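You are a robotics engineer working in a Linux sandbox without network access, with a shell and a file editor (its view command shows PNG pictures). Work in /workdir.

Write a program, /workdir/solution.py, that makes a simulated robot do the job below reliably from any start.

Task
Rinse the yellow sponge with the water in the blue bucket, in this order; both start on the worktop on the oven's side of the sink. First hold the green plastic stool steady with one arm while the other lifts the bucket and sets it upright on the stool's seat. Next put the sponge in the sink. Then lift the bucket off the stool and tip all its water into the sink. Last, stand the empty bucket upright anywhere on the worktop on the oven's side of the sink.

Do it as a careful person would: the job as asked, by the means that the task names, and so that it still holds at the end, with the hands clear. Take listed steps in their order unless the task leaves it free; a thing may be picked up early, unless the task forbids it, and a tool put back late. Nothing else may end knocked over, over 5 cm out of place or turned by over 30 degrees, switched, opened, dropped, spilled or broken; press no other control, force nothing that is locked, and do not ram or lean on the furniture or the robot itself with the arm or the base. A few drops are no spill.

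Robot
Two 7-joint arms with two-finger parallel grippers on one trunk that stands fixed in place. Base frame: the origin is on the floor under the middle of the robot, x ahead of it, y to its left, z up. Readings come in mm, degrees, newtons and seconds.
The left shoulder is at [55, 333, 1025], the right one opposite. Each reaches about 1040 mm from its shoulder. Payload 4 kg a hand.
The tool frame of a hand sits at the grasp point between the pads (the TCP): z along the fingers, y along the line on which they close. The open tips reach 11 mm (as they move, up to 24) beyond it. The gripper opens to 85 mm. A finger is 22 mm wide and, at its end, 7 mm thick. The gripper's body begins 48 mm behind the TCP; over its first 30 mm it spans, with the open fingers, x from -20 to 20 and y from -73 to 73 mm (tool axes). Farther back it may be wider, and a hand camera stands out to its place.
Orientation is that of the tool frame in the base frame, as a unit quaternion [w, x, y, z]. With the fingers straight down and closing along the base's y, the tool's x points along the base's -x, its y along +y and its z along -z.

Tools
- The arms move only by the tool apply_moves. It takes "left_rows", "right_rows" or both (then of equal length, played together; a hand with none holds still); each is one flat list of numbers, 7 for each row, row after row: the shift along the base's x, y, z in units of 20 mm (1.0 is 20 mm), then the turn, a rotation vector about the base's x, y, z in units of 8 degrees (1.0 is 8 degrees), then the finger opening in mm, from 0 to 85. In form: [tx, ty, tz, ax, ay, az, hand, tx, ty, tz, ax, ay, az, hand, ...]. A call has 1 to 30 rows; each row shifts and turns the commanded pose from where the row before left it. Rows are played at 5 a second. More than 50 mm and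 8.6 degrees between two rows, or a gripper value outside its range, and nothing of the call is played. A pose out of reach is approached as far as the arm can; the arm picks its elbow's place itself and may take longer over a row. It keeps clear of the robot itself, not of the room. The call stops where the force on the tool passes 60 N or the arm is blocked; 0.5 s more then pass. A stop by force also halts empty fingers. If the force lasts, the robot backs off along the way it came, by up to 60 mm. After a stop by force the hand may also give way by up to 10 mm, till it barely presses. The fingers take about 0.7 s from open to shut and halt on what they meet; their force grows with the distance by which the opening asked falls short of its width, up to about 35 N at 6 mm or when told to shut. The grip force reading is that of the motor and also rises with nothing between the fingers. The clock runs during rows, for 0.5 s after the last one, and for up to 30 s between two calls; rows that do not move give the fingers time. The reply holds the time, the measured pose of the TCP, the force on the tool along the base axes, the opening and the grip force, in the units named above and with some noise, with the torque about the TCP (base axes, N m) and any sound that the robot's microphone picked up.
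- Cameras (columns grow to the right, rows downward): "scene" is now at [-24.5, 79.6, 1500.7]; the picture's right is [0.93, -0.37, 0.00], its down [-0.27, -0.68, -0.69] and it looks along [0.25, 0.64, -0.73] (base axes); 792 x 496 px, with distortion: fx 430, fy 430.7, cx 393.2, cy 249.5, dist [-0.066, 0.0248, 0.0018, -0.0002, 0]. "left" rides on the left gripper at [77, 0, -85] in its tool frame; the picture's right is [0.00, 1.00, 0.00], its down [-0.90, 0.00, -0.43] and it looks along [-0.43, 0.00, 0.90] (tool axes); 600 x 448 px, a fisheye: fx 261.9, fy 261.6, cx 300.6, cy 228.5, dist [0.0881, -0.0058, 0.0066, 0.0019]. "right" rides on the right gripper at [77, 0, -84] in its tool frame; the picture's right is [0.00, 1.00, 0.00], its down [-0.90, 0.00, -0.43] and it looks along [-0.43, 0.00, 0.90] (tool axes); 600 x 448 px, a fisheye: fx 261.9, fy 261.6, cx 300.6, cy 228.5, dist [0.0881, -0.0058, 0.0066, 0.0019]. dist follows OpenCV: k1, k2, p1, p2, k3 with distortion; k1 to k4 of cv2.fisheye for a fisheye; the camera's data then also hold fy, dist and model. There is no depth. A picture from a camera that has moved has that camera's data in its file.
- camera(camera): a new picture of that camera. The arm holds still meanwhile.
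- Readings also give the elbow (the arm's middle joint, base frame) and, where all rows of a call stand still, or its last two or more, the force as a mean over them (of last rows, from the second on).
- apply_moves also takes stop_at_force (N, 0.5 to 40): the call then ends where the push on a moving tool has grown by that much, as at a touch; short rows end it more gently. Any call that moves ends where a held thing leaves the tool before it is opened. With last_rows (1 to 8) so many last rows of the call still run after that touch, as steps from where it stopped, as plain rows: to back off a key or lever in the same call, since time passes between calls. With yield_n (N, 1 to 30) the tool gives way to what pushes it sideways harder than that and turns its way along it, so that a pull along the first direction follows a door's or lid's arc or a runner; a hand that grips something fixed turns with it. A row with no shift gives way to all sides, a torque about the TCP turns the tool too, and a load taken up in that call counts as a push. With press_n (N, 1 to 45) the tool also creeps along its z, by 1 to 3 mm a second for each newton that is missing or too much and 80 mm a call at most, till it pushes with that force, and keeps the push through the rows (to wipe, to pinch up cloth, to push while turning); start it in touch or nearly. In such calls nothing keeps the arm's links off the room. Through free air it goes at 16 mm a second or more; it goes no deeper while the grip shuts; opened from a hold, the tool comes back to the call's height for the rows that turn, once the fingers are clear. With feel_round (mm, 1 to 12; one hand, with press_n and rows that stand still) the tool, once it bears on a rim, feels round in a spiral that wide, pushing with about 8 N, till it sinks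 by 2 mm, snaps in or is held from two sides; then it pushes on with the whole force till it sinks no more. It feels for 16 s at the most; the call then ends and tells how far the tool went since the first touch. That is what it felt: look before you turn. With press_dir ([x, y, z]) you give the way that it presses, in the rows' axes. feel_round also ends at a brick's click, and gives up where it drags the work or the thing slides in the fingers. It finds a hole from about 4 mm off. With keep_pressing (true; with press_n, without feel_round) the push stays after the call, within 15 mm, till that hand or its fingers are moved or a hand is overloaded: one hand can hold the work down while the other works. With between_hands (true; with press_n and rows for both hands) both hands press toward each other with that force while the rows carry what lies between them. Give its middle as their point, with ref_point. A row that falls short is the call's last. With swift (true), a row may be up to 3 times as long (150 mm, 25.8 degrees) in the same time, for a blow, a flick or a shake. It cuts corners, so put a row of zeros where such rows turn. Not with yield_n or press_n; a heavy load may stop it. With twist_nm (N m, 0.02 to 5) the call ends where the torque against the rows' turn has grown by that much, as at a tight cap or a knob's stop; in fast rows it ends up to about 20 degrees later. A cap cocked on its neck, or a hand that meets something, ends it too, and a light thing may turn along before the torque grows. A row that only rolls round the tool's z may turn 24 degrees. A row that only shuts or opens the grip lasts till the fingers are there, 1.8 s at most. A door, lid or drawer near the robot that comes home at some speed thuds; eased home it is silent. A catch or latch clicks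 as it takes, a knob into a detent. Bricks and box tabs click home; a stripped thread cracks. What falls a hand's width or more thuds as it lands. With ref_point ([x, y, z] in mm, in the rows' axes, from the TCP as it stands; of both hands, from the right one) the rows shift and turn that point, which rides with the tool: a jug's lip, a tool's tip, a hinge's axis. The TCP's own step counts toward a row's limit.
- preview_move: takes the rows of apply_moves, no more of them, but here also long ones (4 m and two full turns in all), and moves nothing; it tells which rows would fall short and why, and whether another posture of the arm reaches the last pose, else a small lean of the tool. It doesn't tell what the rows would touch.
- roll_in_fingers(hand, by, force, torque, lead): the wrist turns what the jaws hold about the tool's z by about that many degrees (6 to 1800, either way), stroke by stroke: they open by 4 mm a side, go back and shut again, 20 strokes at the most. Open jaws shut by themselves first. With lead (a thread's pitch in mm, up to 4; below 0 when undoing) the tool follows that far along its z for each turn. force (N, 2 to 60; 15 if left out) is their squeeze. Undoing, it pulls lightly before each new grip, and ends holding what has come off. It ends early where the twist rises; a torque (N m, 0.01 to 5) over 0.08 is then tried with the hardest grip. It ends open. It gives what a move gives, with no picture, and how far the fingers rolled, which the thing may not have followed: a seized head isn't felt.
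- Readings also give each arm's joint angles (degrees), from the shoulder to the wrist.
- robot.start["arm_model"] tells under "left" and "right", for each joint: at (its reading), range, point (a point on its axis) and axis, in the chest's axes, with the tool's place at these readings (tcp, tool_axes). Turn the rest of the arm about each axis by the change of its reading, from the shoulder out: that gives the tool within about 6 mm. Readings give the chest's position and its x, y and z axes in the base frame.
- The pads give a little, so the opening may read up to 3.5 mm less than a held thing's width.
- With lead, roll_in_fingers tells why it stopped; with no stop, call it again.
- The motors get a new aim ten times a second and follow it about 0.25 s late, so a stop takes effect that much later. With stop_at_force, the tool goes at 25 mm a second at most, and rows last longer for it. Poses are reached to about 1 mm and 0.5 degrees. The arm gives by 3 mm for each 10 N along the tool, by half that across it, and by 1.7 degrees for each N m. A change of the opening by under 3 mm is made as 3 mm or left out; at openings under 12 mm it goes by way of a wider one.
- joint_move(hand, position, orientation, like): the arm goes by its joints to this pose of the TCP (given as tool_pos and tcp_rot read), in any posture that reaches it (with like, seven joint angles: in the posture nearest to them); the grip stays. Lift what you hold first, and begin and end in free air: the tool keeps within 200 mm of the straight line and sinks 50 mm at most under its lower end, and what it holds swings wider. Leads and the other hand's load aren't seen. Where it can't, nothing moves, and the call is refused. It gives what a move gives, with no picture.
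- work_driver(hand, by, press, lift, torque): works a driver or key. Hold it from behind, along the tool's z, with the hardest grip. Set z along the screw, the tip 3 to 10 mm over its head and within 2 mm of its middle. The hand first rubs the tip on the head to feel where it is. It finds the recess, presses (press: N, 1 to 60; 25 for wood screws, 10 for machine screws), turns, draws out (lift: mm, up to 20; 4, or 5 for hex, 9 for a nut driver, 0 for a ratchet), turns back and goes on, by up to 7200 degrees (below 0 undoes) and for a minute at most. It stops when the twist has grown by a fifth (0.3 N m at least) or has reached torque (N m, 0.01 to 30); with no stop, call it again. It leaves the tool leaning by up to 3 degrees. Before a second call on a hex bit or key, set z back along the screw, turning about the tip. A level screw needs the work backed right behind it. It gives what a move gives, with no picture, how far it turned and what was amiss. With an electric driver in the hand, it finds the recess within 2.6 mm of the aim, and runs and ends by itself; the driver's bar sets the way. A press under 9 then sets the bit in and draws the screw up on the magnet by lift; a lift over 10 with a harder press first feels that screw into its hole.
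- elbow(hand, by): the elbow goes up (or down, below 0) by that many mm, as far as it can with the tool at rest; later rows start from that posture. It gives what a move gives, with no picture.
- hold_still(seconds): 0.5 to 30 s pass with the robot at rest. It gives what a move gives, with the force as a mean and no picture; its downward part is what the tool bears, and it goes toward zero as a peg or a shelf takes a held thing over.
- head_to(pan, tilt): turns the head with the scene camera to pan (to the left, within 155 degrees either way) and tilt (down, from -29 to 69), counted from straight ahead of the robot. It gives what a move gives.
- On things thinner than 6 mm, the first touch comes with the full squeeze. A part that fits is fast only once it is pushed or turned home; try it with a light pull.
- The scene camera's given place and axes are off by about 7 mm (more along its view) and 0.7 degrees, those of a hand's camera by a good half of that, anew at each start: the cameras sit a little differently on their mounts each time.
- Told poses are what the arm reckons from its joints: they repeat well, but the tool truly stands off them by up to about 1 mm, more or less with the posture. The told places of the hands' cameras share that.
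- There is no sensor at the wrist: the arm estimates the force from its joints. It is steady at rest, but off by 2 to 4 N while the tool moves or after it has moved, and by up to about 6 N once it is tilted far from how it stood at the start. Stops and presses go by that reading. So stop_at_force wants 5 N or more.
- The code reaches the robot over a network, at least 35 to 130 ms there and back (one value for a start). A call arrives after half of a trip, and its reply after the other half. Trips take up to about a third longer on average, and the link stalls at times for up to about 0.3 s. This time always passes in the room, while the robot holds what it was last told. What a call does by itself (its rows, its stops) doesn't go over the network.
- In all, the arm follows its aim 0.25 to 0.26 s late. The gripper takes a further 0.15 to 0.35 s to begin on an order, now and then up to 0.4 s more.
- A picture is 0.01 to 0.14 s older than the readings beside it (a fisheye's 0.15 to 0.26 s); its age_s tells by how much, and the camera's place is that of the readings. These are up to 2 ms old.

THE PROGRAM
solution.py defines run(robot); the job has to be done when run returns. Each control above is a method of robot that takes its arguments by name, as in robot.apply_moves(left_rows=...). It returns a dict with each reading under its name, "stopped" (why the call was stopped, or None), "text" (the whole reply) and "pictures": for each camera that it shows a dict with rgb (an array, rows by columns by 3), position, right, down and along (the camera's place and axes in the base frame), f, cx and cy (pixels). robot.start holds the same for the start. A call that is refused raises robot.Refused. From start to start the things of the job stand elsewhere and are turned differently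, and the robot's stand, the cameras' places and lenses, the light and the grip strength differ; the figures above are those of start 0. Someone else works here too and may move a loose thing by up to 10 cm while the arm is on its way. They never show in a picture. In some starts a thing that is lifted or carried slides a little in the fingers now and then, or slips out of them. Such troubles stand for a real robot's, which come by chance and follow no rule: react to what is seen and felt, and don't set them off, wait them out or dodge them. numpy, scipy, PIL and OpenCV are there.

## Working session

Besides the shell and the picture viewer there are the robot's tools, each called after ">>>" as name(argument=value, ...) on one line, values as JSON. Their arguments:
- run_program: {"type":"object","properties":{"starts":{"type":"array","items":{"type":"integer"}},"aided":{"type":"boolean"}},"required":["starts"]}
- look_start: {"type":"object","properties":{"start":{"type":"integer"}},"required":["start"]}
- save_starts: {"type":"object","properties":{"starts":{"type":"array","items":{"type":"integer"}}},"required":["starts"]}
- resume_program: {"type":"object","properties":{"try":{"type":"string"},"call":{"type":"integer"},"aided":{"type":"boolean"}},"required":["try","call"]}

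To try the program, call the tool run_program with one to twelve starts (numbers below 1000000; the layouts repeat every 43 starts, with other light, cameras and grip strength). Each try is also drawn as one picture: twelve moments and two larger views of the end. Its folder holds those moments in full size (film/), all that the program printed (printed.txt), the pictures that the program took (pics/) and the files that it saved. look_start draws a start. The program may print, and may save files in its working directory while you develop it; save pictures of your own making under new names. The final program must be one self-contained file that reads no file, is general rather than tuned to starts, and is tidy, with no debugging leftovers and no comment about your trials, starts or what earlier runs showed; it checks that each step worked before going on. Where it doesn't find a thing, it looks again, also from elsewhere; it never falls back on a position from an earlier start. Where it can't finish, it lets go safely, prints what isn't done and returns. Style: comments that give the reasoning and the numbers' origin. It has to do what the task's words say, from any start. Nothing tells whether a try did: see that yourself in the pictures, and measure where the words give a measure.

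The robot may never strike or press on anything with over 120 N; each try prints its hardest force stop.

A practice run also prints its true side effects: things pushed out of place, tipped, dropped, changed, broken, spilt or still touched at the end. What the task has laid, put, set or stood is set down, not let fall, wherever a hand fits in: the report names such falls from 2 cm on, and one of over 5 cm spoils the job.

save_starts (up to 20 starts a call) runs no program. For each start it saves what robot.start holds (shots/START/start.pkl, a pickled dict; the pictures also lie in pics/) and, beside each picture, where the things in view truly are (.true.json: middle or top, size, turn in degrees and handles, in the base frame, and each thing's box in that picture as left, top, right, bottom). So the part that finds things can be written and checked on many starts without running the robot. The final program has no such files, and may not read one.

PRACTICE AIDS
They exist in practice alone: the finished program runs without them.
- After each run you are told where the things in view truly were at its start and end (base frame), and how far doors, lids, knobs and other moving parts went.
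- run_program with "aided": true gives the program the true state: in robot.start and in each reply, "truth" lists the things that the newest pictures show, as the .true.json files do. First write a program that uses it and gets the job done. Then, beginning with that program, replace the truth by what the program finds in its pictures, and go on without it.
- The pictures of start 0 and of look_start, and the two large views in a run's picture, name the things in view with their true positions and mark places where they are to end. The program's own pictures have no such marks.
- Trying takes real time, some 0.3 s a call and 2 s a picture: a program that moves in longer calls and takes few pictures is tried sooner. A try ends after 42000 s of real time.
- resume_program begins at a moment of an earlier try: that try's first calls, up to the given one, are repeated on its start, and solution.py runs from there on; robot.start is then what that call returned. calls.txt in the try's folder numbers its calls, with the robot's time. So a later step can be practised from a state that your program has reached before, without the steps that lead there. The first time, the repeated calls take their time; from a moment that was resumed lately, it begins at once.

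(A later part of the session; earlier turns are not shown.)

```bash
cd /workdir && cat src/50_body.py src/65_eyes.py
```

```text
# ----------------------------------------------------------------------------
# Moving the robot.
# ----------------------------------------------------------------------------
class Hitch(Exception):
    """A step did not work."""


class Body:
    """The robot's controls in terms of poses and postures; keeps the scene's arms up to date."""

    def __init__(self, robot):
        self.robot, self.readings = robot, {}
        self.scene = Scene({}, {name: 85 for name in ARMS})
        self._note(robot.start)

    def _note(self, reply):
        self.readings.update(reply)
        for name in ARMS:
            self.scene.q[name] = np.array(self.readings[name + "_joint angles"]) * DEG
        return reply

    def call(self, control, **arguments):
        return self._note(getattr(self.robot, control)(**arguments))

    def pose(self, arm):
        w, x, y, z = self.readings[arm.name + "_tcp_rot"]
        return np.array(self.readings[arm.name + "_tool_pos"]), Rotation.from_quat([x, y, z, w]).as_matrix()

    def width(self, arm):
        return self.readings[arm.name + "_width"]

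    def weight(self, arm, seconds=0.6):
        """What the hand bears, in N; below zero if it presses down."""
        return -self.call("hold_still", seconds=seconds)[arm.name + "_ft_force"][2]

    def rows(self, arm, rows, **options):
        flat = [float(value) for row in rows for value in (*row, self.scene.opening[arm.name])]
        return self.call("apply_moves", **{arm.name + "_rows": flat}, **options)

    def grip(self, arm, opening):
        """Open or shut the jaws; gives the width at which they come to rest."""
        if opening != self.scene.opening[arm.name]:
            self.scene.opening[arm.name] = opening
            self.rows(arm, np.zeros((3, 6)))
        return self.width(arm)

    # --- Straight moves ---
    def glide(self, arm, positions, axes, pace=1.0, guard=None):
        """Straight lines through tool poses, at pace times 75 mm or 15 degrees a second.

        Tells whether the way was free; a push that grows by guard newtons ends it.
        """
        p, R = self.pose(arm)
        rows, options = [], {"stop_at_force": guard} if guard else {}
        for next_p, next_R in zip(positions, axes):
            step = np.r_[(next_p - p) / 20, Rotation.from_matrix(next_R @ R.T).as_rotvec() / (8 * DEG)]
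            count = int(max(length(step[:3]) / 0.75, length(step[3:]) / 0.375) / pace) + 1
            rows += [step / count] * count
            p, R = next_p, next_R
        return not any(self.rows(arm, rows[k:k + 30], **options)["stopped"] for k in range(0, len(rows), 30))

    def is_at(self, arm, p, R):
        """Within what the arm gives under the bucket or in a firm touch."""
        now_p, now_R = self.pose(arm)
        return length(now_p - p) < 15 and Rotation.from_matrix(now_R @ R.T).magnitude() < 6 * DEG

    def reach(self, arm, stroke, stage, shift=0.0, **options):
        """Glide to a stage of a stroke; tells whether the way was free.

        The robot picks the elbow's place itself and may run into a joint's end. Then the arm
        goes the rest of the way by its joints, in the planned posture.
        """
        p, R = stroke.p[stage] + shift, stroke.R[stage]
        for _ in range(2):
            if not self.glide(arm, [p], [R], **options):
                return False
            if self.is_at(arm, p, R):
                return True
        q = arm.like(stroke.q[stage], p, R)
        if sweep(q, self.scene.q[arm.name]) < 900:
            self._joint_move(arm, q)
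        if not self.is_at(arm, p, R):
            raise Hitch(f"the {arm.name} arm fell short")
        return True

    # --- Moves by the joints ---
    def follow(self, arm, path):
        """Go through postures by the joints; tells whether the arm kept to them."""
        return all(self._joint_move(arm, q) for start, goal in zip(path, path[1:])
                   for q in self._legs(arm, start, goal))

    def _legs(self, arm, start, goal):
        """Cut a way where joint_move would leave it: that allows 200 mm of bulge and 50 of sag."""
        way = arm.pose(np.linspace(start, goal, 15))[0]
        bulge = length(way - np.linspace(way[0], way[-1], 15)).max()
        if bulge < 140 and way[:, 2].min() > min(way[0, 2], way[-1, 2]) - 30:
            return [goal]
        middle = (start + goal) / 2
        return self._legs(arm, start, middle) + self._legs(arm, middle, goal)

    def _joint_move(self, arm, q):
        if sweep(self.scene.q[arm.name], q) < 5:
            return True
        p, R = arm.pose(q)
        try:
            free = not self.call("joint_move", hand=arm.name, position=p.tolist(), like=(q / DEG).tolist(),
                                 orientation=np.roll(Rotation.from_matrix(R).as_quat(), 1).tolist())["stopped"]
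        except self.robot.Refused:      # its own planner found no way, so the tool is led along this one
            free = self.glide(arm, *arm.pose(np.linspace(self.scene.q[arm.name], q, 8)[1:]))
        if not free:
            raise Hitch(f"the {arm.name} arm was stopped on its way")
        elbows = arm.links(np.array([self.scene.q[arm.name], q]))[3]
        return length(elbows[0] - elbows[1]) < 30 and sweep(self.scene.q[arm.name], q) < 400

    def travel(self, mover, goal, known=None):
        """Find a route to the posture and take it, anew if the arm strays; tells whether it arrived."""
        for _ in range(3):
            path = find_route(mover, self.scene.q[mover.arm.name], goal, (35, 25, 16, 8), known)
            if path is None:
                return False
            if self.follow(mover.arm, path):
                return True
            known = None
        return False

    def travel_empty(self, arm, goal):
        return self.travel(Mover(self.scene, arm, self.scene.opening[arm.name]), goal)

    def make_way(self, arm, reserved=None):
        """Take an empty arm well clear of everything, and of the reserved spheres."""
        scene = replace(self.scene, reserved=reserved)
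        if Mover(scene, arm, scene.opening[arm.name]).room(scene.q[arm.name]) < PLENTY + 5:
            any(self.travel_empty(arm, q) for q in resting_postures(scene, arm))

    def face(self, point):
        """Turn the head to a point; its camera sits about 1500 mm up, on the mast."""
        x, y, z = point - np.array([-50, 0, 1500])
        pan, tilt = np.arctan2(y, x) / DEG, np.arctan2(-z, np.hypot(x, y)) / DEG
        self.call("head_to", pan=float(np.clip(pan, -150, 150)), tilt=float(np.clip(tilt, -25, 68)))


# --- Keeping track of the things -------------------------------------------------
class Eyes:
    """Takes pictures and writes what they show into the scene."""

    def __init__(self, body):
        self.body, self.scene = body, body.scene
        pictures = body.robot.start["pictures"]
        self.casts = {camera: colour_cast(picture["rgb"]) for camera, picture in pictures.items()}
        self.views = [self._view(camera, picture) for camera, picture in pictures.items()]

    def _view(self, camera, picture):
        return View(picture, self.casts[camera], self.scene.robot_spheres())

    def take(self, camera):
        self.body.call("hold_still", seconds=0.5)       # a picture is up to 0.26 s older than its place
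        return self._view(camera, self.body.call("camera", camera=camera)["pictures"][camera])

    def survey(self):
        """Find the kitchen, turning the head further round if need be, and what else those pictures show."""
        pan = self.body.readings["head pan, tilt"][0]
        for further in (50, -50, 100, -100, None):
            kitchen, contrast, sink_contrast = find_kitchen(self.views)
            if contrast > 0.27 and sink_contrast > 0.15:        # the true place gives 0.3 and 0.2 or more
                break
            if further is None:
                raise Hitch("the sink was not found")
            self.body.call("head_to", pan=float(np.clip(pan + further, -150, 150)), tilt=42)
            self.views.append(self.take("scene"))
        self.scene.kitchen = kitchen
        for name in ("bucket", "stool"):
            self.sight(name, self.views) or self.scan(name)

    def sharpen_kitchen(self, view):
        """The hands' cameras are nearer and better placed than the head's, so they have the last word."""
        self.views.append(view)
        kitchen, _, sink_contrast = refine_kitchen([v for v in self.views if v.on_hand], self.scene.kitchen)
        if sink_contrast > 0.2 and kitchen.gap(self.scene.kitchen) < 40:
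            self.scene.kitchen = kitchen

    def grounds(self, name):
        """Where a thing can stand, as (height, test for places, points to look at); its last known ground first."""
        kitchen, stool = self.scene.kitchen, self.scene.stool
        if name == "stool":
            return [(0.0, lambda points: (length(points[:, :2]) < 1200) & (kitchen.to_local(points)[:, 1] < -300),
                     kitchen.to_base([[-300, -560, 0], [150, -560, 0], [-750, -650, 0]]))]
        grounds = [(WORKTOP_Z, within(kitchen, (-900, -350), (-230, 320)), kitchen.to_base([[-480, 30, 0]]))]
        if name == "sponge":
            grounds.append((SINK_FLOOR_Z, within(kitchen, -SINK_HALF, SINK_HALF), [kitchen.origin]))
        elif stool:
            grounds.append((SEAT_Z, within(stool, -2 * SEAT_HALF, 2 * SEAT_HALF), [stool.origin]))
        return sorted(grounds, key=lambda ground: ground[0] != self.scene.height(name))

    def targets(self, name):
        """Points at the height of the thing's top: where it was last seen, then where else it may be."""
        top, known = KINDS[name].shape.height, getattr(self.scene, name)
        others = [point + (z + top) * UP for z, _, points in self.grounds(name) for point in points]
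        return ([known.origin + (self.scene.height(name) + top) * UP] if known else []) + others

    def sight(self, name, views):
        """Note a thing's place from the nearest view that surely shows it; tells whether there was one."""
        kind, known = KINDS[name], getattr(self.scene, name)
        for z, allowed, _ in self.grounds(name):
            fits = [find_standing(view, kind, z, allowed, known) for view in views]
            fits = [fit for fit in fits if fit and fit.stray < 0.15
                    and fit.seen > kind.sure_edge and fit.firmness > 0.08 * kind.sure_edge]
            if fits:
                place = min(fits, key=lambda fit: length(fit.view.position - fit.place.origin - z * UP)).place
                self.scene.put(name, like_turned(place, known, kind.period), z)
                return True
        return False

    def scan(self, name):
        """Look for a thing with the head."""
        for target in self.targets(name):
            self.body.face(target)
            if self.sight(name, [self.take("scene")]):
                return True
        return False

    def look_closely(self, name, target, earlier):
        """A picture of the target from above by either hand, from another side than the earlier ones."""
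        for arm in nearest_arms(target):
            for q in viewpoints(self.scene, arm, name, target)[:6]:
                p, R = arm.pose(q)
                if all(length(p + R @ CAMERA_PLACE - view.position) > 120 for view in earlier) \
                        and self.body.travel_empty(arm, q):
                    return self.take(arm.name)
        return None

    def measure(self, name):
        """Find a thing and measure its place from close by; of the bucket, also the way its bail lies."""
        views, misses, evidence = [], 0, np.zeros(len(HEADINGS))
        if getattr(self.scene, name) is None:
            self.scan(name)
        while misses < 4 and len(views) < 7:
            targets = self.targets(name)
            target = targets[max(misses - 1, 0) % len(targets)]
            view = self.look_closely(name, target, views)
            views += [view] if view else []
            if not (view and self.sight(name, [view])):
                misses += 1
                self.scan(name)
                continue
            if name != "stool" and self.scene.height(name) == WORKTOP_Z:
                self.sharpen_kitchen(view)
            found = self.targets(name)[0]
            if length(found - target) > 130:        # it lay at the picture's edge, where the errors are larger
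                continue
            if name != "bucket":
                return
            evidence += spout_evidence(view, found - BUCKET_HEIGHT * UP)
            heading, lead = likeliest_heading(evidence)
            self.scene.bucket = Place(*found[:2], heading)
            if lead > 2.5 or len(views) >= 3:       # a spout in plain view leads by 3 to 6
                return
        raise Hitch(f"the {name} was not found")

    def recheck(self, name, arm):
        """The thing's place as the hand sees it just before it takes hold, or None.

        That close only a part of it shows, which is enough to tell whether it has moved.
        """
        kind, known = KINDS[name], getattr(self.scene, name)
        z, allowed, _ = self.grounds(name)[0]
        fit = find_standing(self.take(arm.name), kind, z, allowed, known)
        if fit is None or fit.seen < 0.4 * kind.sure_edge or fit.stray > 0.3:
            return None
        return like_turned(fit.place, known, kind.period)

    def yellow_share(self, arm):
        """How much of the hand's picture the sponge fills."""
        view = self.take(arm.name)
        return np.mean(KINDS["sponge"].colour(view) > 0)


def like_turned(place, known, period):
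    """Of the headings in which a thing looks the same, take that nearest to the known one."""
    if known is None:
        return place
    return Place(*place.origin[:2], known.yaw + (wrap(place.yaw - known.yaw, period) if period else 0))
```

```bash
cd /workdir && cat src/60_sight.py
```

```text
# ----------------------------------------------------------------------------
# Seeing.
# ----------------------------------------------------------------------------
def colour_cast(rgb):
    """The colour of grey things in a picture. Walls, floor, worktop and arms are grey and fill most of it."""
    logs = np.log(rgb[::4, ::4].reshape(-1, 3) + 1.0)
    logs = logs[(logs.min(1) > np.log(50)) & (logs.max(1) < np.log(245))]
    tints = logs - logs.mean(1, keepdims=True)
    cast = np.median(tints, 0)
    for _ in range(3):
        gaps = length(tints - cast)
        cast = tints[gaps <= np.percentile(gaps, 40)].mean(0)
    return np.exp(cast)


class View:
    """A picture with its camera's geometry, its colours freed of the cast."""

    def __init__(self, picture, cast, robot_spheres):
        self.position = np.array(picture["position"], float)
        self.axes = np.array([picture["right"], picture["down"], picture["along"]], float)
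        self.focal = np.array([picture["f"], picture["fy"]], float)
        self.centre = np.array([picture["cx"], picture["cy"]], float)
        self.size = np.array(picture["rgb"].shape[1::-1])
        # Both lenses as a table from the angle off the axis to the radius in the picture; the
        # head camera's tangential distortion, about a pixel, is left out.
        k, self.on_hand = picture["dist"], picture["model"] == "fisheye"
        if self.on_hand:
            self.angles = t = np.linspace(0, 75 * DEG, 300)
            self.radii = t * (1 + k[0] * t ** 2 + k[1] * t ** 4 + k[2] * t ** 6 + k[3] * t ** 8)
        else:
            self.angles = np.linspace(0, 52 * DEG, 300)
            t = np.tan(self.angles)
            self.radii = t * (1 + k[0] * t ** 2 + k[1] * t ** 4 + k[4] * t ** 6)
        # The 6 added keeps the grain of dark pixels from passing for colour.
        smooth = cv2.GaussianBlur(np.float32(picture["rgb"] / cast), (0, 0), 0.8)
        red, green, blue = np.moveaxis(np.log(smooth + 6), -1, 0)
        self.light = (red + green + blue) / 3
        self.blueness, self.greenness = blue - (red + green) / 2, green - red
        self.usable = ~self._covered(robot_spheres)

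    def _covered(self, spheres):
        """The pixels that show the robot itself, or the black corners of a fisheye."""
        rays = self.rays(np.moveaxis(np.mgrid[1:self.size[1]:4, 1:self.size[0]:4][::-1], 0, -1))
        to_centres = spheres[:, :3] - self.position
        ratio = (spheres[:, 3] + 6) / length(to_centres)
        apart = ratio < 0.9     # leaves out the spheres round the camera itself
        covered = (rays @ unit(to_centres[apart]).T > np.sqrt(1 - ratio[apart] ** 2)).any(-1)
        covered |= rays @ self.axes[2] < np.cos(64 * DEG)
        return cv2.resize(np.uint8(covered), tuple(self.size), interpolation=cv2.INTER_NEAREST) > 0

    def project(self, points):
        """Pixels of points; those outside the lens's field land far off the picture."""
        c = (points - self.position) @ self.axes.T
        off_axis = np.arctan2(length(c[..., :2]), c[..., 2])
        radius = np.interp(off_axis, self.angles, self.radii, right=20)
        return unit(c[..., :2]) * radius[..., None] * self.focal + self.centre

    def rays(self, pixels):
        xy = (pixels - self.centre) / self.focal
        off_axis = np.interp(length(xy), self.radii, self.angles)[..., None]
        return np.concatenate([unit(xy) * np.sin(off_axis), np.cos(off_axis)], -1) @ self.axes

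    def sample(self, image, points):
        """The image's values at points of the room; NaN where they are hidden or out of the picture."""
        pixels = self.project(points)
        where = [pixels[..., 1], pixels[..., 0]]
        shown = ndimage.map_coordinates(self.usable, where, order=0)
        return np.where(shown, ndimage.map_coordinates(image, where, order=1), np.nan)

    def on_plane(self, pixels, z):
        rays = self.rays(pixels)
        return self.position + rays * ((z - self.position[2]) / np.minimum(rays[..., 2:], -1e-3))

    def blue(self):
        """The bucket reads 0.3 to 1.2 here, everything grey about 0."""
        return self.blueness - 0.28

    def leafy(self, least):
        """Green or yellow: the stool reads 0.2 to 0.5, the sponge 0.35 and more, the beige doors 0."""
        return 2.5 * self.greenness - self.blueness - 4 * np.maximum(self.blueness, 0) - least


# --- Fitting a shape to the outline of a patch of colour -------------------------
class Shape:
    """A thing as upright, tapered blocks.

    Rows of (bottom, top, half length, half width and corner radius at the bottom, flare per mm up,
    rounding of the edges).
    """

    def __init__(self, *rows):
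        self.low, self.high, self.half_x, self.half_y, self.corner, self.flare, self.rounding = np.float32(rows).T
        self.height, self.size = float(self.high.max()), float(self.half_x.max())

    def gaps(self, origins, rays, reach):
        """The signed distance from each block to its own point on each ray. All in the thing's frame."""
        x, y, z = (origins[..., k, None] + reach * rays[..., k, None] for k in range(3))
        x, y = np.abs(x) - self.half_x + self.corner, np.abs(y) - self.half_y + self.corner
        out = np.hypot(np.maximum(x, 0), np.maximum(y, 0)) + np.minimum(np.maximum(x, y), 0)
        out += self.rounding - self.corner - self.flare * (z - self.low)
        up = np.maximum(self.low - z, z - self.high) + self.rounding
        return np.hypot(np.maximum(out, 0), np.maximum(up, 0)) + np.minimum(np.maximum(out, up), 0) - self.rounding

    def closest(self, origins, rays, halvings=8):
        """How far along the rays they come closest to each block, or are deepest in it; by bisection."""
        origins, rays = np.float32(origins), np.float32(rays)
        step = np.hypot(1.5 * self.size, self.height / 2).item()
        reach = np.sum((np.float32(self.height / 2 * UP) - origins) * rays, -1, keepdims=True)
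        for _ in range(halvings):
            step /= 2
            reach = np.maximum(reach + step * np.sign(self.gaps(origins, rays, reach - 1)
                                                      - self.gaps(origins, rays, reach + 1)), 1)
        return reach


BUCKET_SHAPE = Shape((0, 255, 100, 100, 100, 0.125, 6), (248, BUCKET_HEIGHT, 141, 141, 141, 0, 2))
STOOL_SHAPE = Shape((0, 418, 178, 178, 14, -0.092, 3), (412, SEAT_Z, 146, 146, 20, 0, 10))
SPONGE_SHAPE = Shape((0, 32, 47.5, 32.5, 9, 0, 2))


class Outline:
    """Rays through the edge of some patches in a picture, each with a second ray a pixel further out."""

    def __init__(self, view, patches, most=700):
        inside = np.uint8(patches)
        field = cv2.GaussianBlur(np.float32(inside), (0, 0), 2)
        rows, columns = np.nonzero(inside > cv2.erode(inside, cv2.getStructuringElement(cv2.MORPH_CROSS, (3, 3))))
        pixels = np.c_[columns, rows].astype(float)
        outward = -unit(np.stack([g[rows, columns] for g in np.gradient(field)[::-1]], -1))
        # An edge against the picture's border or the black gripper is no edge of the thing.
        beyond = np.round(pixels + 4 * outward).astype(int)
        real = ((beyond >= 0) & (beyond < view.size)).all(1)
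        real[real] = view.light[beyond[real, 1], beyond[real, 0]] > np.log(26)
        self.view, self.stride = view, int(real.sum()) // most + 1
        self.rays = view.rays(np.stack([pixels, pixels + outward])[:, real][:, ::self.stride])

    def misses(self, shape, base, axes, every=1, reach=None):
        """For stacks of poses: by how much the rays miss the shape, whether their edge faces as
        its own would, and how far away that is."""
        origins = np.float32(apply(inverse(axes), self.view.position - base)[..., None, :])
        on, outside = (np.float32(rays[::every] @ axes) for rays in self.rays)
        if reach is None:
            reach = shape.closest(origins, on, 8 if every == 1 else 6)
        miss = shape.gaps(origins, on, reach).min(-1)
        slope = (shape.gaps(origins, outside, reach).min(-1) - miss) * self.view.focal[0] / reach[..., 0]
        return miss, slope > 0.3, reach


Fit = namedtuple("Fit", "place seen stray firmness view")


def fit_outline(outline, shape, z, guesses, turnable, expected):
    """The place (x, y, heading) at which the shape, standing at height z, has the outline's edge as its own.

    Edges where something hides the thing lie inside it and drop out as outliers; those outside
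    keep some pull. The fit tells how much edge it saw (mm), which share strayed outside, and how
    much edge fixes its worst-known direction.
    """
    def misses(x, **options):
        return outline.misses(shape, vec(x[..., 0], x[..., 1], z), rot_z(x[..., 2]), **options)

    spread, scores = 0.25 * shape.size, []
    for part in np.array_split(guesses, len(guesses) // 100 + 1):
        miss, facing, _ = misses(part, every=len(outline.rays[0]) // 120 + 1)
        scores.append((np.maximum(1 - (miss / spread) ** 2, 0) * facing - 0.5 * (miss > spread)).sum(1))
    # Where the outline leaves a choice, the thing most likely has not moved.
    scores = np.concatenate(scores) - (0.03 * length(guesses[:, :2] - expected.origin[:2]) if expected else 0)
    free = 3 if turnable else 2
    steps = np.diag([1, 1, 1 / shape.size])[:free]      # each moves the edge by about a millimetre
    fits = []
    for x in guesses[np.argsort(-scores)[:3]]:
        for slack in np.geomspace(spread, 2.5 + 0.015 * shape.size, 12):
            miss, facing, reach = misses(x)
            change = (misses(x + steps, reach=reach)[0] - miss).T
            pixel = np.maximum(reach[:, 0], 50) / outline.view.focal[0]
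            error = miss / (slack + 1.5 * pixel)
            weight = facing * np.where(error > 0, 1 / (1 + error ** 2), np.maximum(1 - error ** 2, 0) ** 2)
            pull = weight * (np.median(pixel) / pixel) ** 2     # near edges suffer least from the camera's errors
            x = x - np.linalg.solve(change.T @ (pull[:, None] * change) + 0.03 * np.eye(free),
                                    change.T @ (pull * miss)) @ steps
        edge = weight * (error < 1) * pixel * outline.stride
        fits.append(Fit(Place(*x), edge.sum(), np.mean((error > 2) & (miss < shape.size)),
                        np.linalg.eigvalsh(change.T @ (edge[:, None] * change))[0], outline.view))
    return max(fits, key=lambda fit: fit.seen * (1 - fit.stray))


def find_standing(view, kind, z, allowed, expected=None):
    """Fit a kind of thing, standing at height z, to the patches of its colour; None if nothing fits.

    It is sought where allowed(points) holds, and within 120 mm of the expected place.
    """
    shape = kind.shape
    mask = cv2.morphologyEx(np.uint8(kind.colour(view) > 0), cv2.MORPH_OPEN, np.ones((3, 3), np.uint8))
    _, labels, stats, middles = cv2.connectedComponentsWithStats(mask)
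    points, pixels = view.on_plane(middles, z + 0.8 * shape.height), stats[:, cv2.CC_STAT_AREA]
    areas = pixels * (length(points - view.position) / view.focal[0]) ** 2
    sizeable = (areas > 0.03 * shape.size ** 2) & (pixels > 25) & (np.arange(len(pixels)) > 0)
    good, guesses = sizeable & allowed(points), [np.empty((0, 3))]
    if good.any():
        x, y, _ = points[np.argmax(areas * good)]
        around = np.linspace(-1.3, 1.3, 11) * shape.size
        guesses.append(lattice(x + around, y + around, np.arange(0, kind.period + 0.01, 17 * DEG)))
    if expected:
        origin, rays = expected.to_local(view.position) - z * UP, view.rays(middles) @ expected.axes
        good |= sizeable & (shape.gaps(origin, rays, shape.closest(origin, rays)).min(-1) < 120)
        around = np.linspace(-0.8, 0.8, 9) * shape.size
        guesses.append(lattice(expected.origin[0] + around, expected.origin[1] + around, [expected.yaw]))
    outline = Outline(view, ndimage.binary_fill_holes(good[labels])) if good.any() else None
    if outline is None or len(outline.rays[0]) < 20:
        return None
    fit = fit_outline(outline, shape, z, np.concatenate(guesses), kind.period > 0, expected)
    return fit if allowed(fit.place.origin[None])[0] else None


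def within(place, low, high):
    """A test for points in a rectangle of a Place's frame."""
    return lambda points: np.all((place.to_local(points)[:, :2] > low) & (place.to_local(points)[:, :2] < high), 1)


# How to know each thing. period: the turn after which it looks the same. sure_edge: the mm of its
# outline that make a sighting sure, enough to take in a corner or a good part of the rim.
Kind = namedtuple("Kind", "shape colour period sure_edge")
KINDS = {"bucket": Kind(BUCKET_SHAPE, View.blue, 0, 200),
         "stool": Kind(STOOL_SHAPE, lambda view: view.leafy(0.11), np.pi / 2, 450),
         "sponge": Kind(SPONGE_SHAPE, lambda view: view.leafy(0.22), np.pi, 150)}


# --- Which way the bucket is turned ----------------------------------------------
HEADINGS = np.arange(72) * 5 * DEG


def spout_evidence(view, base):
    """For each heading of the bail: how well the rim's outline fits a spout on the opposite side.

    The spout stands out by 11 mm and fades within 25 degrees either way; the lugs may show at right angles.
    """
    rays = Outline(view, ndimage.binary_fill_holes(view.blue() > 0), most=4000).rays[0]
    offsets = view.position + rays * (base[2] + BUCKET_HEIGHT - view.position[2]) / rays[:, 2:] - base
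    bulge = length(offsets[:, :2]) - RIM_RADIUS
    # Only where the rim itself is the outline, not the wall under it or something in front.
    wall, rim = BUCKET_SHAPE.gaps(view.position - base, rays, BUCKET_SHAPE.closest(view.position - base, rays)).T
    on_rim = (bulge > -8) & (bulge < 22) & (rim < wall)
    bins = np.round(np.arctan2(offsets[on_rim, 1], offsets[on_rim, 0]) / HEADINGS[1]).astype(int) % len(HEADINGS)
    seen = np.unique(bins)
    if len(seen) < 20:
        return np.zeros(len(HEADINGS))
    bulge, angle = np.array([np.median(bulge[on_rim][bins == k]) for k in seen]), HEADINGS[seen]
    from_bail = np.abs(wrap(angle - HEADINGS[:, None])) / DEG
    rest = bulge - np.interp(from_bail, [155, 180], [0, 11])
    # What is left is the camera's error: the rim a little larger, off centre or oval.
    smooth = np.stack([angle * 0 + 1, np.cos(angle), np.sin(angle), 0.3 * np.cos(2 * angle), 0.3 * np.sin(2 * angle)], 1)
    weight = np.ones_like(rest)
    for _ in range(5):
        normal = np.einsum("hb,bi,bj->hij", weight, smooth, smooth) + 0.3 * np.eye(5)
        error = rest - np.linalg.solve(normal, ((weight * rest) @ smooth)[..., None])[..., 0] @ smooth.T
        weight = 1 / (1 + (error / 3) ** 2)
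    return np.where((np.abs(from_bail - 90) < 12) & (error > 0), 1, weight).sum(1)


def likeliest_heading(evidence):
    """The heading with the most evidence, and its lead over any more than 35 degrees from it."""
    evidence = ndimage.gaussian_filter1d(evidence, 1, mode="wrap")
    best = HEADINGS[evidence.argmax()]
    return best, evidence.max() - evidence[np.abs(wrap(HEADINGS - best)) > 35 * DEG].max()


# --- The kitchen -----------------------------------------------------------------
def edge_points(*edges):
    """For edges in the worktop's plane (start, end, way to the lighter side): a point and that way every 20 mm."""
    rows = []
    for start, end, lighter in edges:
        points = np.linspace(start, end, int(length(np.subtract(end, start)) / 20) + 1)
        rows.append(np.stack([vec(*points.T, WORKTOP_Z), np.broadcast_to([*lighter, 0], (len(points), 3))], 1))
    return np.concatenate(rows)


# The worktop is lighter than the sink's steel flange, and that is lighter than the bowl.
SINK_EDGES = edge_points(
    ((-250, -225), (250, -225), (0, -1)), ((-274, -200), (-274, 260), (-1, 0)), ((274, -200), (274, 260), (1, 0)),
    ((-190, -187), (190, -187), (0, -1)), ((-230, -150), (-230, 150), (-1, 0)), ((230, -150), (230, 150), (1, 0)),
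    ((-190, 179), (190, 179), (0, 1)))
# It is also lighter than the wall, the gap to the oven and the doors under its front edge.
KITCHEN_EDGES = np.concatenate([SINK_EDGES, edge_points(
    ((-660, 298), (-290, 298), (0, -1)), ((-963, -300), (-963, 20), (1, 0)), ((-940, -319), (900, -319), (0, 1)))])


def grey_light(view):
    """The picture's lightness without the blue bucket, whose outline would pass for an edge."""
    return np.where(cv2.dilate(view.blue(), np.ones((7, 7), np.uint8)) > 0, np.nan, view.light)


def mean_of_seen(layers):
    """The mean over pictures, leaving out those that do not show a point; 0 if none does."""
    return np.nansum(layers, 0) / np.maximum(np.isfinite(layers).sum(0), 1)


def refine_kitchen(views, kitchen):
    """The kitchen's place where its edges are sharpest, their contrast there, and that of the sink's alone."""
    lights = [grey_light(view) for view in views]

    def contrasts(x, reach):
        place = Place(x[0], x[1], x[2] / 500)
        offsets = reach * np.array([[0.5, 1], [-0.5, -1]])[..., None, None]
        sides = place.to_base(KITCHEN_EDGES[:, 0] + offsets * KITCHEN_EDGES[:, 1])
        steps = [np.subtract(*view.sample(light, sides)) for view, light in zip(views, lights)]
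        return mean_of_seen(np.tanh(np.array(steps) / 0.25)).mean(0)      # clipped, so that no one edge rules

    x = np.r_[kitchen.origin[:2], kitchen.yaw * 500]
    for reach in (18, 7):
        x = minimize(lambda x: -contrasts(x, reach).mean(), x, method="Nelder-Mead", options={
            "initial_simplex": x + np.r_[np.zeros((1, 3)), np.eye(3) * reach], "xatol": 0.5, "fatol": 1}).x
    found = contrasts(x, 12)
    return Place(x[0], x[1], x[2] / 500), found.mean(), found[:len(SINK_EDGES)].mean()


def find_kitchen(views):
    """Slide the kitchen's edges over a floor plan of the pictures at worktop height, at every heading."""
    cell, half = 10, 190
    plan = vec(*np.meshgrid(*[np.arange(-half, half + 1) * cell] * 2), WORKTOP_Z)
    layers = [view.sample(cv2.GaussianBlur(grey_light(view), (0, 0), 1.2), plan) for view in views]
    slopes = mean_of_seen(np.tanh(np.array([np.gradient(layer)[::-1] for layer in layers]) / 0.08))
    slopes = np.float32([cv2.GaussianBlur(slope, (0, 0), 1.2) for slope in slopes])
    # The robot stands before the worktop, with the sink within its reach.
    robot = lattice(np.arange(-1100, 700, 15), np.arange(-1050, -440, 15))
    points, lighter = np.moveaxis(KITCHEN_EDGES[::2, :, :2], 1, 0)
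    candidates = []
    for yaw in np.arange(0, 360, 3) * DEG:
        axes = rot_z(yaw)[:2, :2]
        origins = -robot @ axes.T
        cells = np.round((origins[:, None] + points @ axes.T) / cell).astype(int)
        columns, rows = np.moveaxis(np.clip(cells + half, 0, 2 * half), -1, 0)
        score = (slopes[:, rows, columns] * (lighter @ axes.T).T[:, None]).sum((0, 2))
        candidates.append((score.max(), Place(*origins[score.argmax()], yaw)))
    best = sorted(candidates, key=lambda c: -c[0])[:4]
    return max((refine_kitchen(views, place) for _, place in best), key=lambda found: found[1])
```

```bash
cd /workdir && cat src/70_job.py dbg.py dev.py
```

```text
# ----------------------------------------------------------------------------
# The job. Every step begins by looking, so that it can be tried again from
# whatever state a hitch has left.
# ----------------------------------------------------------------------------
def best_of(options, what):
    """The first of the options, which come best first."""
    for option in options:
        return option
    raise Hitch(f"no way was found to {what}")


class Job:
    TRIES = 5
    GUARD = 14      # N: well over the 6 N by which the force estimate may stray
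    NUDGE = 25      # mm by which a stroke may be shifted without planning anew; it has up to 40 of room

    def __init__(self, robot):
        self.body = Body(robot)
        self.scene, self.eyes = self.body.scene, Eyes(self.body)
        self.ways_out = {}      # for an arm at a thing: its stroke, the stages that lead away, the opening
        self.carried = None     # the arm and the grip that hold the bucket
        self.doubted = {}       # the measured places of things that the last look did not bear out
        self.poured = False

    def work(self):
        steps = [("find the sink", self.eyes.survey),
                 ("set the bucket on the held stool", self.bucket_to_stool),
                 ("put the sponge in the sink", self.sponge_to_sink),
                 ("tip the water into the sink and stand the bucket on the worktop", self.empty_bucket)]
        for index, (_, step) in enumerate(steps):
            if not self.persist(step):
                print("Not done: " + "; ".join(text for text, _ in steps[index:]) + ".")
                return
        print("Done.")

    def persist(self, step):
        """Try a step till it works, with the hands free after each try; tells whether it did."""
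        for _ in range(self.TRIES):
            try:
                step()
                return True
            except (Hitch, self.body.robot.Refused) as hitch:
                print(f"Hitch: {hitch}.")
            try:
                self.let_go()
            except (Hitch, self.body.robot.Refused) as hitch:
                print(f"Letting go is not safe: {hitch}.")
                break
        return False

    # --- Going to things and leaving them ---
    def approach(self, arm, stroke, name, opening):
        """Go to the start of a stroke and look again; gives the stroke fitted to where the thing is now."""
        self.body.grip(arm, opening)
        if not self.body.travel_empty(arm, stroke.q[0]):
            raise Hitch(f"no route leads to the {name}")
        before, now = getattr(self.scene, name), self.eyes.recheck(name, arm)
        fitted = now and stroke._replace(p=now.to_base(before.to_local(stroke.p)),
                                         R=rot_z(now.yaw - before.yaw) @ stroke.R)
        if now and length(fitted.p[1] - stroke.p[1]) < self.NUDGE and abs(now.yaw - before.yaw) < 12 * DEG:
            if name != "stool":     # from the side, its distance shows less well than it did from above
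                stroke = fitted
                self.body.reach(arm, stroke, 0)
        elif name not in self.doubted or self.doubted[name].gap(before) > 15:
            # Two measurements that agree count for more than this partial view.
            self.doubted[name] = before
            if now and now.gap(before) < 150:
                self.scene.put(name, now, self.scene.height(name))
            raise Hitch(f"the {name} does not show where it was")
        self.ways_out[arm] = stroke, [0], opening
        return stroke

    def withdraw(self, arm):
        stroke, stages, opening = self.ways_out.pop(arm)
        self.body.grip(arm, opening)
        for stage in stages:
            self.body.reach(arm, stroke, stage)
        self.body.grip(arm, 85)

    def let_go(self):
        """Stand the bucket down if it is still in the hand, then take both hands away."""
        if self.carried and self.holds_bucket():
            self.stand_bucket_somewhere()
        for arm in list(self.ways_out)[::-1]:
            self.withdraw(arm)
        for arm in ARMS.values():
            self.body.grip(arm, 85)

    # --- The bucket ---
    def holds_bucket(self):
        """The pinched wall reads 6 mm or more. If it has gone, it is taken to stand where it was let fall."""
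        arm, grip = self.carried
        self.body.weight(arm)
        if self.body.width(arm) > 2.5:
            return True
        p, R = self.body.pose(arm)
        self.carried, self.scene.bucket = None, grip.standing(p, R)
        self.ways_out[arm] = Stroke(0, 0, [self.scene.q[arm.name]], [p + 30 * UP], [R]), [], 85
        return False

    def lift_bucket(self, chain):
        arm, body = chain.arm, self.body
        stroke = self.approach(arm, chain.strokes[0], "bucket", 60)
        if not body.reach(arm, stroke, 1, guard=self.GUARD):
            raise Hitch("the fingers met the bucket's rim")
        if not 2.5 < body.grip(arm, 0) < 30:        # wall alone 6 to 14 mm, with the bail's wire up to 25
            raise Hitch("the jaws are not on the bucket's wall")
        del self.ways_out[arm]
        self.carried = arm, chain.grip
        free = all(body.reach(arm, stroke, stage) for stage in (2, 3, 4))
        if not (self.holds_bucket() and free):
            raise Hitch("the bucket did not come up")

    def set_bucket_down(self, stroke, z, route=None):
        """Put the far edge of its foot down and roll it upright, by feel: it may have slid in the jaws."""
        (arm, grip), body = self.carried, self.body
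        if not body.travel(grip.carrier(self.scene, arm), stroke.q[-1], route):
            raise Hitch("no route leads to the bucket's place")
        if not self.holds_bucket():
            raise Hitch("the bucket slipped out")
        body.reach(arm, stroke, 3, -12 * UP, guard=7)
        extra = np.clip(body.pose(arm)[0][2] - stroke.p[3][2], 0, 35)
        for stage, share in ((2, 2), (1, 1)):       # having slid, it also hangs steeper and needs a higher arc
            while not body.reach(arm, stroke, stage, share * extra * UP, guard=18):
                extra += 6
                if extra > 70:
                    raise Hitch("the bucket jams as it is rolled upright")
        for _ in range(5):      # till the hand sinks no more: then the whole foot bears
            height = body.pose(arm)[0][2]
            if body.reach(arm, stroke, 1, -8 * UP, guard=self.GUARD) or height - body.pose(arm)[0][2] < 3:
                break
        self.carried = None
        self.scene.put("bucket", grip.standing(*body.pose(arm)), z)
        self.ways_out[arm] = stroke, [0], 60
        self.withdraw(arm)

    def stand_bucket_somewhere(self):
        """On the worktop if the arm can get there as it holds the bucket, else on the stool."""
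        arm, grip = self.carried
        now = self.scene.q[arm.name]
        for family, z in ((worktop_landings, WORKTOP_Z), (seat_landings, SEAT_Z)):
            for stroke in sorted(family(self.scene, arm, grip, np.sign(now[5])),
                                 key=lambda stroke: 0.01 * sweep(stroke.q[-1], now) - stroke.score)[:4]:
                route = find_route(grip.carrier(self.scene, arm), now, stroke.q[-1])
                if route:
                    return self.set_bucket_down(stroke, z, route)
        raise Hitch("no place for the bucket is within reach")

    def confirm_bucket(self, z, where):
        self.eyes.measure("bucket")
        if self.scene.bucket_z != z:
            raise Hitch(f"the bucket does not stand on the {where}")

    # --- First: hold the stool, and set the bucket on it ---
    def hold_stool(self, hold):
        arm, body = hold.arm, self.body
        body.make_way(other_arm(arm), Mover(self.scene, arm, 85).swept(hold.stroke.q))
        stroke = self.approach(arm, hold.stroke, "stool", 0 if hold.pressing else 85)
        if hold.pressing:
            if body.reach(arm, stroke, -1, guard=8) and body.reach(arm, stroke, -1, -20 * UP, guard=8):
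                raise Hitch("the fingertips did not meet the seat")
            body.rows(arm, np.zeros((10, 6)), press_n=12, press_dir=[0, 0, -1], keep_pressing=True)
            if body.weight(arm) > -6:
                raise Hitch("the fingertips do not bear on the seat")
        elif not (body.reach(arm, stroke, -1, guard=self.GUARD) and 35 < body.grip(arm, 0) < 62):
            raise Hitch("the jaws are not on the stool's leg")      # which is 51 mm wide there

    def bucket_to_stool(self):
        self.eyes.measure("bucket")
        if self.scene.bucket_z == SEAT_Z:
            return
        self.eyes.measure("stool")
        hold = best_of(stool_holds(self.scene), "hold the stool and bring the bucket")
        self.hold_stool(hold)
        chain, routes = next(routed(self.scene, [hold.chain]), None) or best_of(
            routed(self.scene, stool_chains(self.scene, hold.chain.arm)), "bring the bucket")
        self.lift_bucket(chain)
        self.set_bucket_down(chain.strokes[1], SEAT_Z, routes[0])
        self.withdraw(hold.arm)
        self.confirm_bucket(SEAT_Z, "stool")

    # --- Next: the sponge ---
    def drag_sponge(self):
        drag = best_of(sponge_drags(self.scene), "reach the sponge")
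        arm, body = drag.arm, self.body
        body.make_way(other_arm(arm), Mover(self.scene, arm, 85).swept(drag.stroke.q))
        stroke = self.approach(arm, drag.stroke, "sponge", 0)
        body.reach(arm, stroke, 1, guard=self.GUARD)
        body.reach(arm, stroke, 1, -8 * UP, guard=6)        # a dent gives the fingertips a purchase
        self.ways_out[arm] = stroke, [3], 0
        body.reach(arm, stroke, 2, (body.pose(arm)[0][2] - stroke.p[1][2]) * UP, guard=20)
        self.withdraw(arm)
        self.eyes.measure("sponge")

    def sponge_to_sink(self):
        scene, body = self.scene, self.body
        self.eyes.measure("sponge")
        if scene.sponge_z == SINK_FLOOR_Z:
            return
        pour = best_of(pour_chains(scene), "pour")
        aim = stream_point(pour.grip, pour.strokes[1])
        for drags in range(4):
            chains = sponge_chains(scene, aim)
            if (chains and chains[0].score > 5) or drags == 3:
                break
            self.drag_sponge()
        chain, routes = best_of(routed(scene, chains, alone=True), "carry the sponge")
        arm, grip, landing = chain.arm, chain.grip, chain.strokes[1]
        body.make_way(other_arm(arm), chain_space(scene, chain, routes))
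        pick = self.approach(arm, chain.strokes[0], "sponge", grip.OPENING)
        if not body.reach(arm, pick, 1, guard=self.GUARD):
            raise Hitch("the fingers met the sponge's top")
        body.grip(arm, grip.SQUEEZE)
        in_hand = self.eyes.yellow_share(arm)
        body.reach(arm, pick, 2)
        # Left lying, it would shrink to a third in the hand's picture.
        if self.eyes.yellow_share(arm) <= 0.5 * in_hand:
            raise Hitch("the sponge did not come up")
        self.ways_out[arm] = pick, [], grip.OPENING
        if not body.travel(grip.carrier(scene, arm), landing.q[0], routes[0]):
            body.reach(arm, pick, 1, guard=8)
            raise Hitch("no route leads to the sink")
        self.ways_out[arm] = landing, [1, 0], grip.OPENING
        if body.reach(arm, landing, 1, guard=self.GUARD):
            body.reach(arm, landing, 2, -3 * UP, guard=7)
        self.withdraw(arm)
        scene.put("sponge", Place(*landing.p[2][:2]), SINK_FLOOR_Z)
        self.eyes.measure("sponge")
        if scene.sponge_z != SINK_FLOOR_Z:
            raise Hitch("the sponge is not in the sink")

    # --- Then: tip the water over it, and stand the bucket on the worktop ---
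    def pour(self, stroke, route):
        """Tip stage by stage, waiting at each till the bucket gets no lighter."""
        (arm, grip), body = self.carried, self.body
        if not body.travel(grip.carrier(self.scene, arm), stroke.q[0], route):
            raise Hitch("no route leads to the sink")
        if not self.holds_bucket():
            raise Hitch("the bucket slipped out")
        for stage in range(1, len(stroke.q)):
            body.follow(arm, stroke.q[stage - 1:stage + 1])
            weights = [np.inf, body.weight(arm)]
            while POUR_DRY[stage] == 0 and weights[-2] - weights[-1] > 0.15 and len(weights) < 20:
                weights.append(body.weight(arm, 1.5))
        tipped = body.is_at(arm, stroke.p[-1], stroke.R[-1])
        body.follow(arm, stroke.q[::-1])
        if not (self.holds_bucket() and tipped and body.weight(arm) < 8):       # empty it weighs 4 N
            raise Hitch("the bucket was not emptied")
        self.poured = True

    def empty_bucket(self):
        scene = self.scene
        self.eyes.measure("bucket")
        if not (self.poured and scene.bucket_z == WORKTOP_Z):
            chain, routes = best_of(routed(scene, pour_chains(scene, scene.sponge.origin), alone=True), "pour")
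            self.body.make_way(other_arm(chain.arm), chain_space(scene, chain, routes))
            self.lift_bucket(chain)
            self.pour(chain.strokes[1], routes[0])
            self.set_bucket_down(chain.strokes[2], WORKTOP_Z, routes[1])
            self.confirm_bucket(WORKTOP_Z, "worktop")


def run(robot):
    Job(robot).work()


# ---- practice-only logging ----
import time as _time
_T = {}
def _truth(body):
    T = {t["name"]: t for t in body.readings.get("truth") or []}
    _T.update(T); return T
def _fmt(a): return np.round(np.asarray(a, float)).astype(int).tolist()
def _log(body, tag, arm=None):
    r = body.readings; T = _truth(body)
    s = "%6.1f #%d %s" % (r["clock"], getattr(body, "_n", 0), tag)
    if arm: s += " F %s w %.1f q %s" % (r[arm.name + "_ft_force"], r[arm.name + "_width"], _fmt(body.scene.q[arm.name] / DEG))
    if "bucket" in T: s += " | b %s y%d t%d" % (_fmt(T["bucket"]["centre"]), T["bucket"]["yaw"] - 90, T["bucket"]["tilt"])
    if "plastic stool" in T: s += " st %s %d" % (_fmt(T["plastic stool"]["centre"][:2]), T["plastic stool"]["yaw"])
    if "sponge" in T: s += " sp %s" % _fmt(T["sponge"]["centre"])
    print(s)
def _wrap(owner, name, after):
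    f = getattr(owner, name) if not isinstance(owner, dict) else owner[name]
    def g(*a, **k):
        t = _time.process_time(); out = f(*a, **k); after(out, _time.process_time() - t, *a, **k); return out
    owner.__setitem__(name, g) if isinstance(owner, dict) else setattr(owner, name, g)
_call = Body.call
def _dbg_call(self, control, **a):
    self._n = getattr(self, "_n", 0) + 1
    try: r = _call(self, control, **a)
    except Exception as e:
        self._n -= 1; print("      REFUSED", control, str(e)[:150]); raise
    _truth(self)
    odd = [l for l in r["text"].split("\n") if any(w in l for w in ("sound", "hear", "thud", "short", "left the"))]
    if (r["stopped"] and "stop_at_force" not in a) or odd: print("      #%d %s STOPPED %s %s" % (self._n, control, r["stopped"], odd))
    return r
Body.call = _dbg_call
def _err(name, place):
    t = _T.get({"stool": "plastic stool"}.get(name, name))
    if place is None: return "None"
    s = "%s y%d" % (_fmt(place.origin[:2]), place.yaw / DEG)
    if t:
        s += " err %s" % _fmt(place.origin[:2] - t["centre"][:2])
        if name == "bucket": s += " %d" % (wrap(place.yaw - (t["yaw"] - 90) * DEG) / DEG)
        if name == "stool": s += " %d" % (wrap(place.yaw - t["yaw"] * DEG, np.pi / 2) / DEG)
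    return s
def _kit(e):
    k = e.scene.kitchen; t = _T.get("sink bowl inside")
    print("   kitchen", _fmt(k.origin[:2]), round(k.yaw / DEG, 1), t and ("err", _fmt(k.origin[:2] - t["top"][:2])))
_wrap(Eyes, "survey", lambda o, t, e: (_kit(e), print("   bucket", _err("bucket", e.scene.bucket), "stool", _err("stool", e.scene.stool))))
_wrap(Eyes, "sharpen_kitchen", lambda o, t, e, v: _kit(e))
_fs = find_standing
def find_standing(view, kind, z, allowed, expected=None):
    global _last
    _last = f = _fs(view, kind, z, allowed, expected); return f
def _lastfit(): return _last and "seen %d stray %.2f firm %d" % tuple(_last[1:4])
_wrap(Eyes, "sight", lambda o, t, e, n, v: print("   #%d sight" % getattr(e.body, "_n", 0), n, "hand" if v[-1].on_hand else "head", o, _err(n, getattr(e.scene, n)) if o else _err(n, _last and _last.place), e.scene.height(n), _lastfit()))
_wrap(Eyes, "recheck", lambda o, t, e, n, a: print("   #%d recheck" % e.body._n, n, _err(n, o), _lastfit()))
_wrap(Eyes, "measure", lambda o, t, e, n: _log(e.body, "measured %s %s" % (n, _err(n, getattr(e.scene, n)))))
_wrap(Eyes, "yellow_share", lambda o, t, e, a: _log(e.body, "yellow %.3f" % o, a))
_wrap(globals(), "likeliest_heading", lambda o, t, e: print("   heading %d lead %.1f" % (o[0] / DEG, o[1])))
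def _chain(c): return "%s sc %d rooms %s scores %s grip %s" % (c.arm.name, c.score, _fmt([s.room for s in c.strokes]), _fmt([s.score for s in c.strokes]), (RIM_GRIPS if c.grip in RIM_GRIPS else SPONGE_GRIPS).index(c.grip))
_wrap(globals(), "stool_holds", lambda o, t, *a: print("   PLAN hold %.0fs" % t, o and (o[0].arm.name, "press" if o[0].pressing else "leg", round(o[0].stroke.room), _chain(o[0].chain))))
_wrap(globals(), "pour_chains", lambda o, t, *a: print("   PLAN pour %.0fs" % t, o and _chain(o[0])))
_wrap(globals(), "sponge_chains", lambda o, t, *a: print("   PLAN sponge %.0fs" % t, o and _chain(o[0])))
_wrap(globals(), "sponge_drags", lambda o, t, *a: print("   PLAN drag %.0fs" % t, o and (o[0].arm.name, round(o[0].stroke.room), _fmt(o[0].stroke.p[2] - o[0].stroke.p[1]))))
_wrap(globals(), "find_route", lambda o, t, *a, **k: o is None and print("   no route %.0fs" % t))
_wrap(Body, "reach", lambda o, t, b, arm, s, k, shift=0.0, **kw: _log(b, " reach %d %s %s off %s" % (k, kw.get("guard", ""), "free" if o else "TOUCH", _fmt(b.pose(arm)[0] - s.p[k])), arm))
_wrap(Body, "follow", lambda o, t, b, arm, path: (not o or len(path) == 2 and isinstance(path, np.ndarray)) and _log(b, " follow %s" % ("ok" if o else "STRAYED want %s" % _fmt(path[-1] / DEG)), arm))
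_wrap(Body, "weight", lambda o, t, b, arm, *a: _log(b, " weight %.1f" % o, arm))
_grip = Body.grip
def _dbg_grip(self, arm, opening):
    new = opening != self.scene.opening[arm.name]; w = _grip(self, arm, opening)
    if new and opening < 60: _log(self, " grip %d" % opening, arm)
    return w
Body.grip = _dbg_grip
for _n in ("hold_stool", "lift_bucket", "set_bucket_down", "pour", "drag_sponge", "let_go"):
    _wrap(Job, _n, lambda o, t, j, *a, _n=_n: _log(j.body, "== " + _n))

_is_at = Body.is_at
def _dbg_is_at(self, arm, p, R):
    ok = _is_at(self, arm, p, R)
    if not ok:
        P, Q = self.pose(arm)
        _log(self, " NOT AT off %s %.1f deg T %s stopped %s | %s" % (_fmt(P - p), Rotation.from_matrix(Q @ R.T).magnitude() / DEG, self.readings[arm.name + "_torque"], self.readings["stopped"], self.readings["text"].split("\n")[0][:300]), arm)
    return ok
Body.is_at = _dbg_is_at
import glob,pickle,time,json
for f in sorted(glob.glob('/workdir/src/*.py')): exec(compile(open(f).read(),f,'exec'))
from geo import truth
np.set_printoptions(precision=0,suppress=True,linewidth=170)
def true_places(s):
    T=truth(s); s%=43
    if 'sink bowl inside' in T: k=T['sink bowl inside']; K=Place(*k['top'][:2],k['yaw']*DEG)
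    else: K={7:Place(772,793,0),28:Place(893,-372,-np.pi/2)}[s]
    st=T['plastic stool']; b=T['bucket']
    return K,Place(*st['centre'][:2],st['yaw']*DEG),Place(*b['centre'][:2],(b['yaw']-90)*DEG)
FAM={s:'B' for s in (1,5,8,13,15,21,27,31,37)}|{s:'C' for s in (2,4,28,30,41)}|{29:'E'}|{s:'D' for s in (9,10,16,18,20,23,24,35,38,42)}
fam=lambda s:FAM.get(s%43,'A')
def true_sponge(s):
    t=truth(s).get('sponge')
    if not t: return None
    c=np.array(t['corners'])[:,:2]; e=[c[1]-c[0],c[2]-c[1]]; e=max(e,key=lambda v:v@v)
    return Place(*t['centre'][:2],np.arctan2(e[1],e[0]))
def start_of(s): return pickle.load(open(f'/workdir/shots/{s}/start.pkl','rb'))
def true_scene(s):
    sc=Scene({},{}); sc.kitchen,sc.stool,sc.bucket=true_places(s); sc.sponge=true_sponge(s); d=start_of(s)
    for h in ARMS: sc.q[h]=np.radians(d[h+'_joint angles']); sc.opening[h]=85
    return sc
def why(m,q):
    c,r=m.spheres(q); p,R=m.arm.pose(q)
    out={'joint':(round(float(joint_room(q)*m.MM_PER_RADIAN)),int(np.minimum(q-Q_LOW,Q_HIGH-q).argmin())+1),'reach':(round(3*(735-float(length(p-HAND*R[:,2]-m.arm.shoulder)))),0)}
    for n,s in m.solids.items():
        g=s.distance(c)-r
        if n in m.near: g[HAND_PART]+=m.near[n]; g[FINGER_PART]=np.inf
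        out[n]=(round(float(g.min())),int(g.argmin()))
    return 'room %d '%m.room(q)+' '.join('%s:%d@%d'%(k,*v) for k,v in sorted(out.items(),key=lambda kv:kv[1][0])[:3])
def load_pic(f):
    p=json.load(open(f[:-4]+'.json')); p['rgb']=cv2.imread(f)[:,:,::-1].copy(); return p
def run_view(f,spheres=None):
    p=load_pic(f); first=load_pic(f[:f.rindex('/')]+'/000'+f[f.rindex('_'):])
    return View(p,colour_cast(first['rgb']),np.array([[0,0,-5000.,1]]) if spheres is None else spheres)
def overlay(f,v,shape,base,B,col=(0,255,255),im=None):
    im=cv2.imread(f) if im is None else im
    px=np.moveaxis(np.mgrid[:v.size[1],:v.size[0]][::-1],0,-1).astype(float)
    o,r=apply(inverse(B),v.position-base),v.rays(px)@B; m=np.uint8(shape.gaps(o,r,shape.closest(o,r)).min(-1)<0)
    im[(m>0)&(cv2.erode(m,np.ones((3,3),np.uint8))==0)]=col; return im
```

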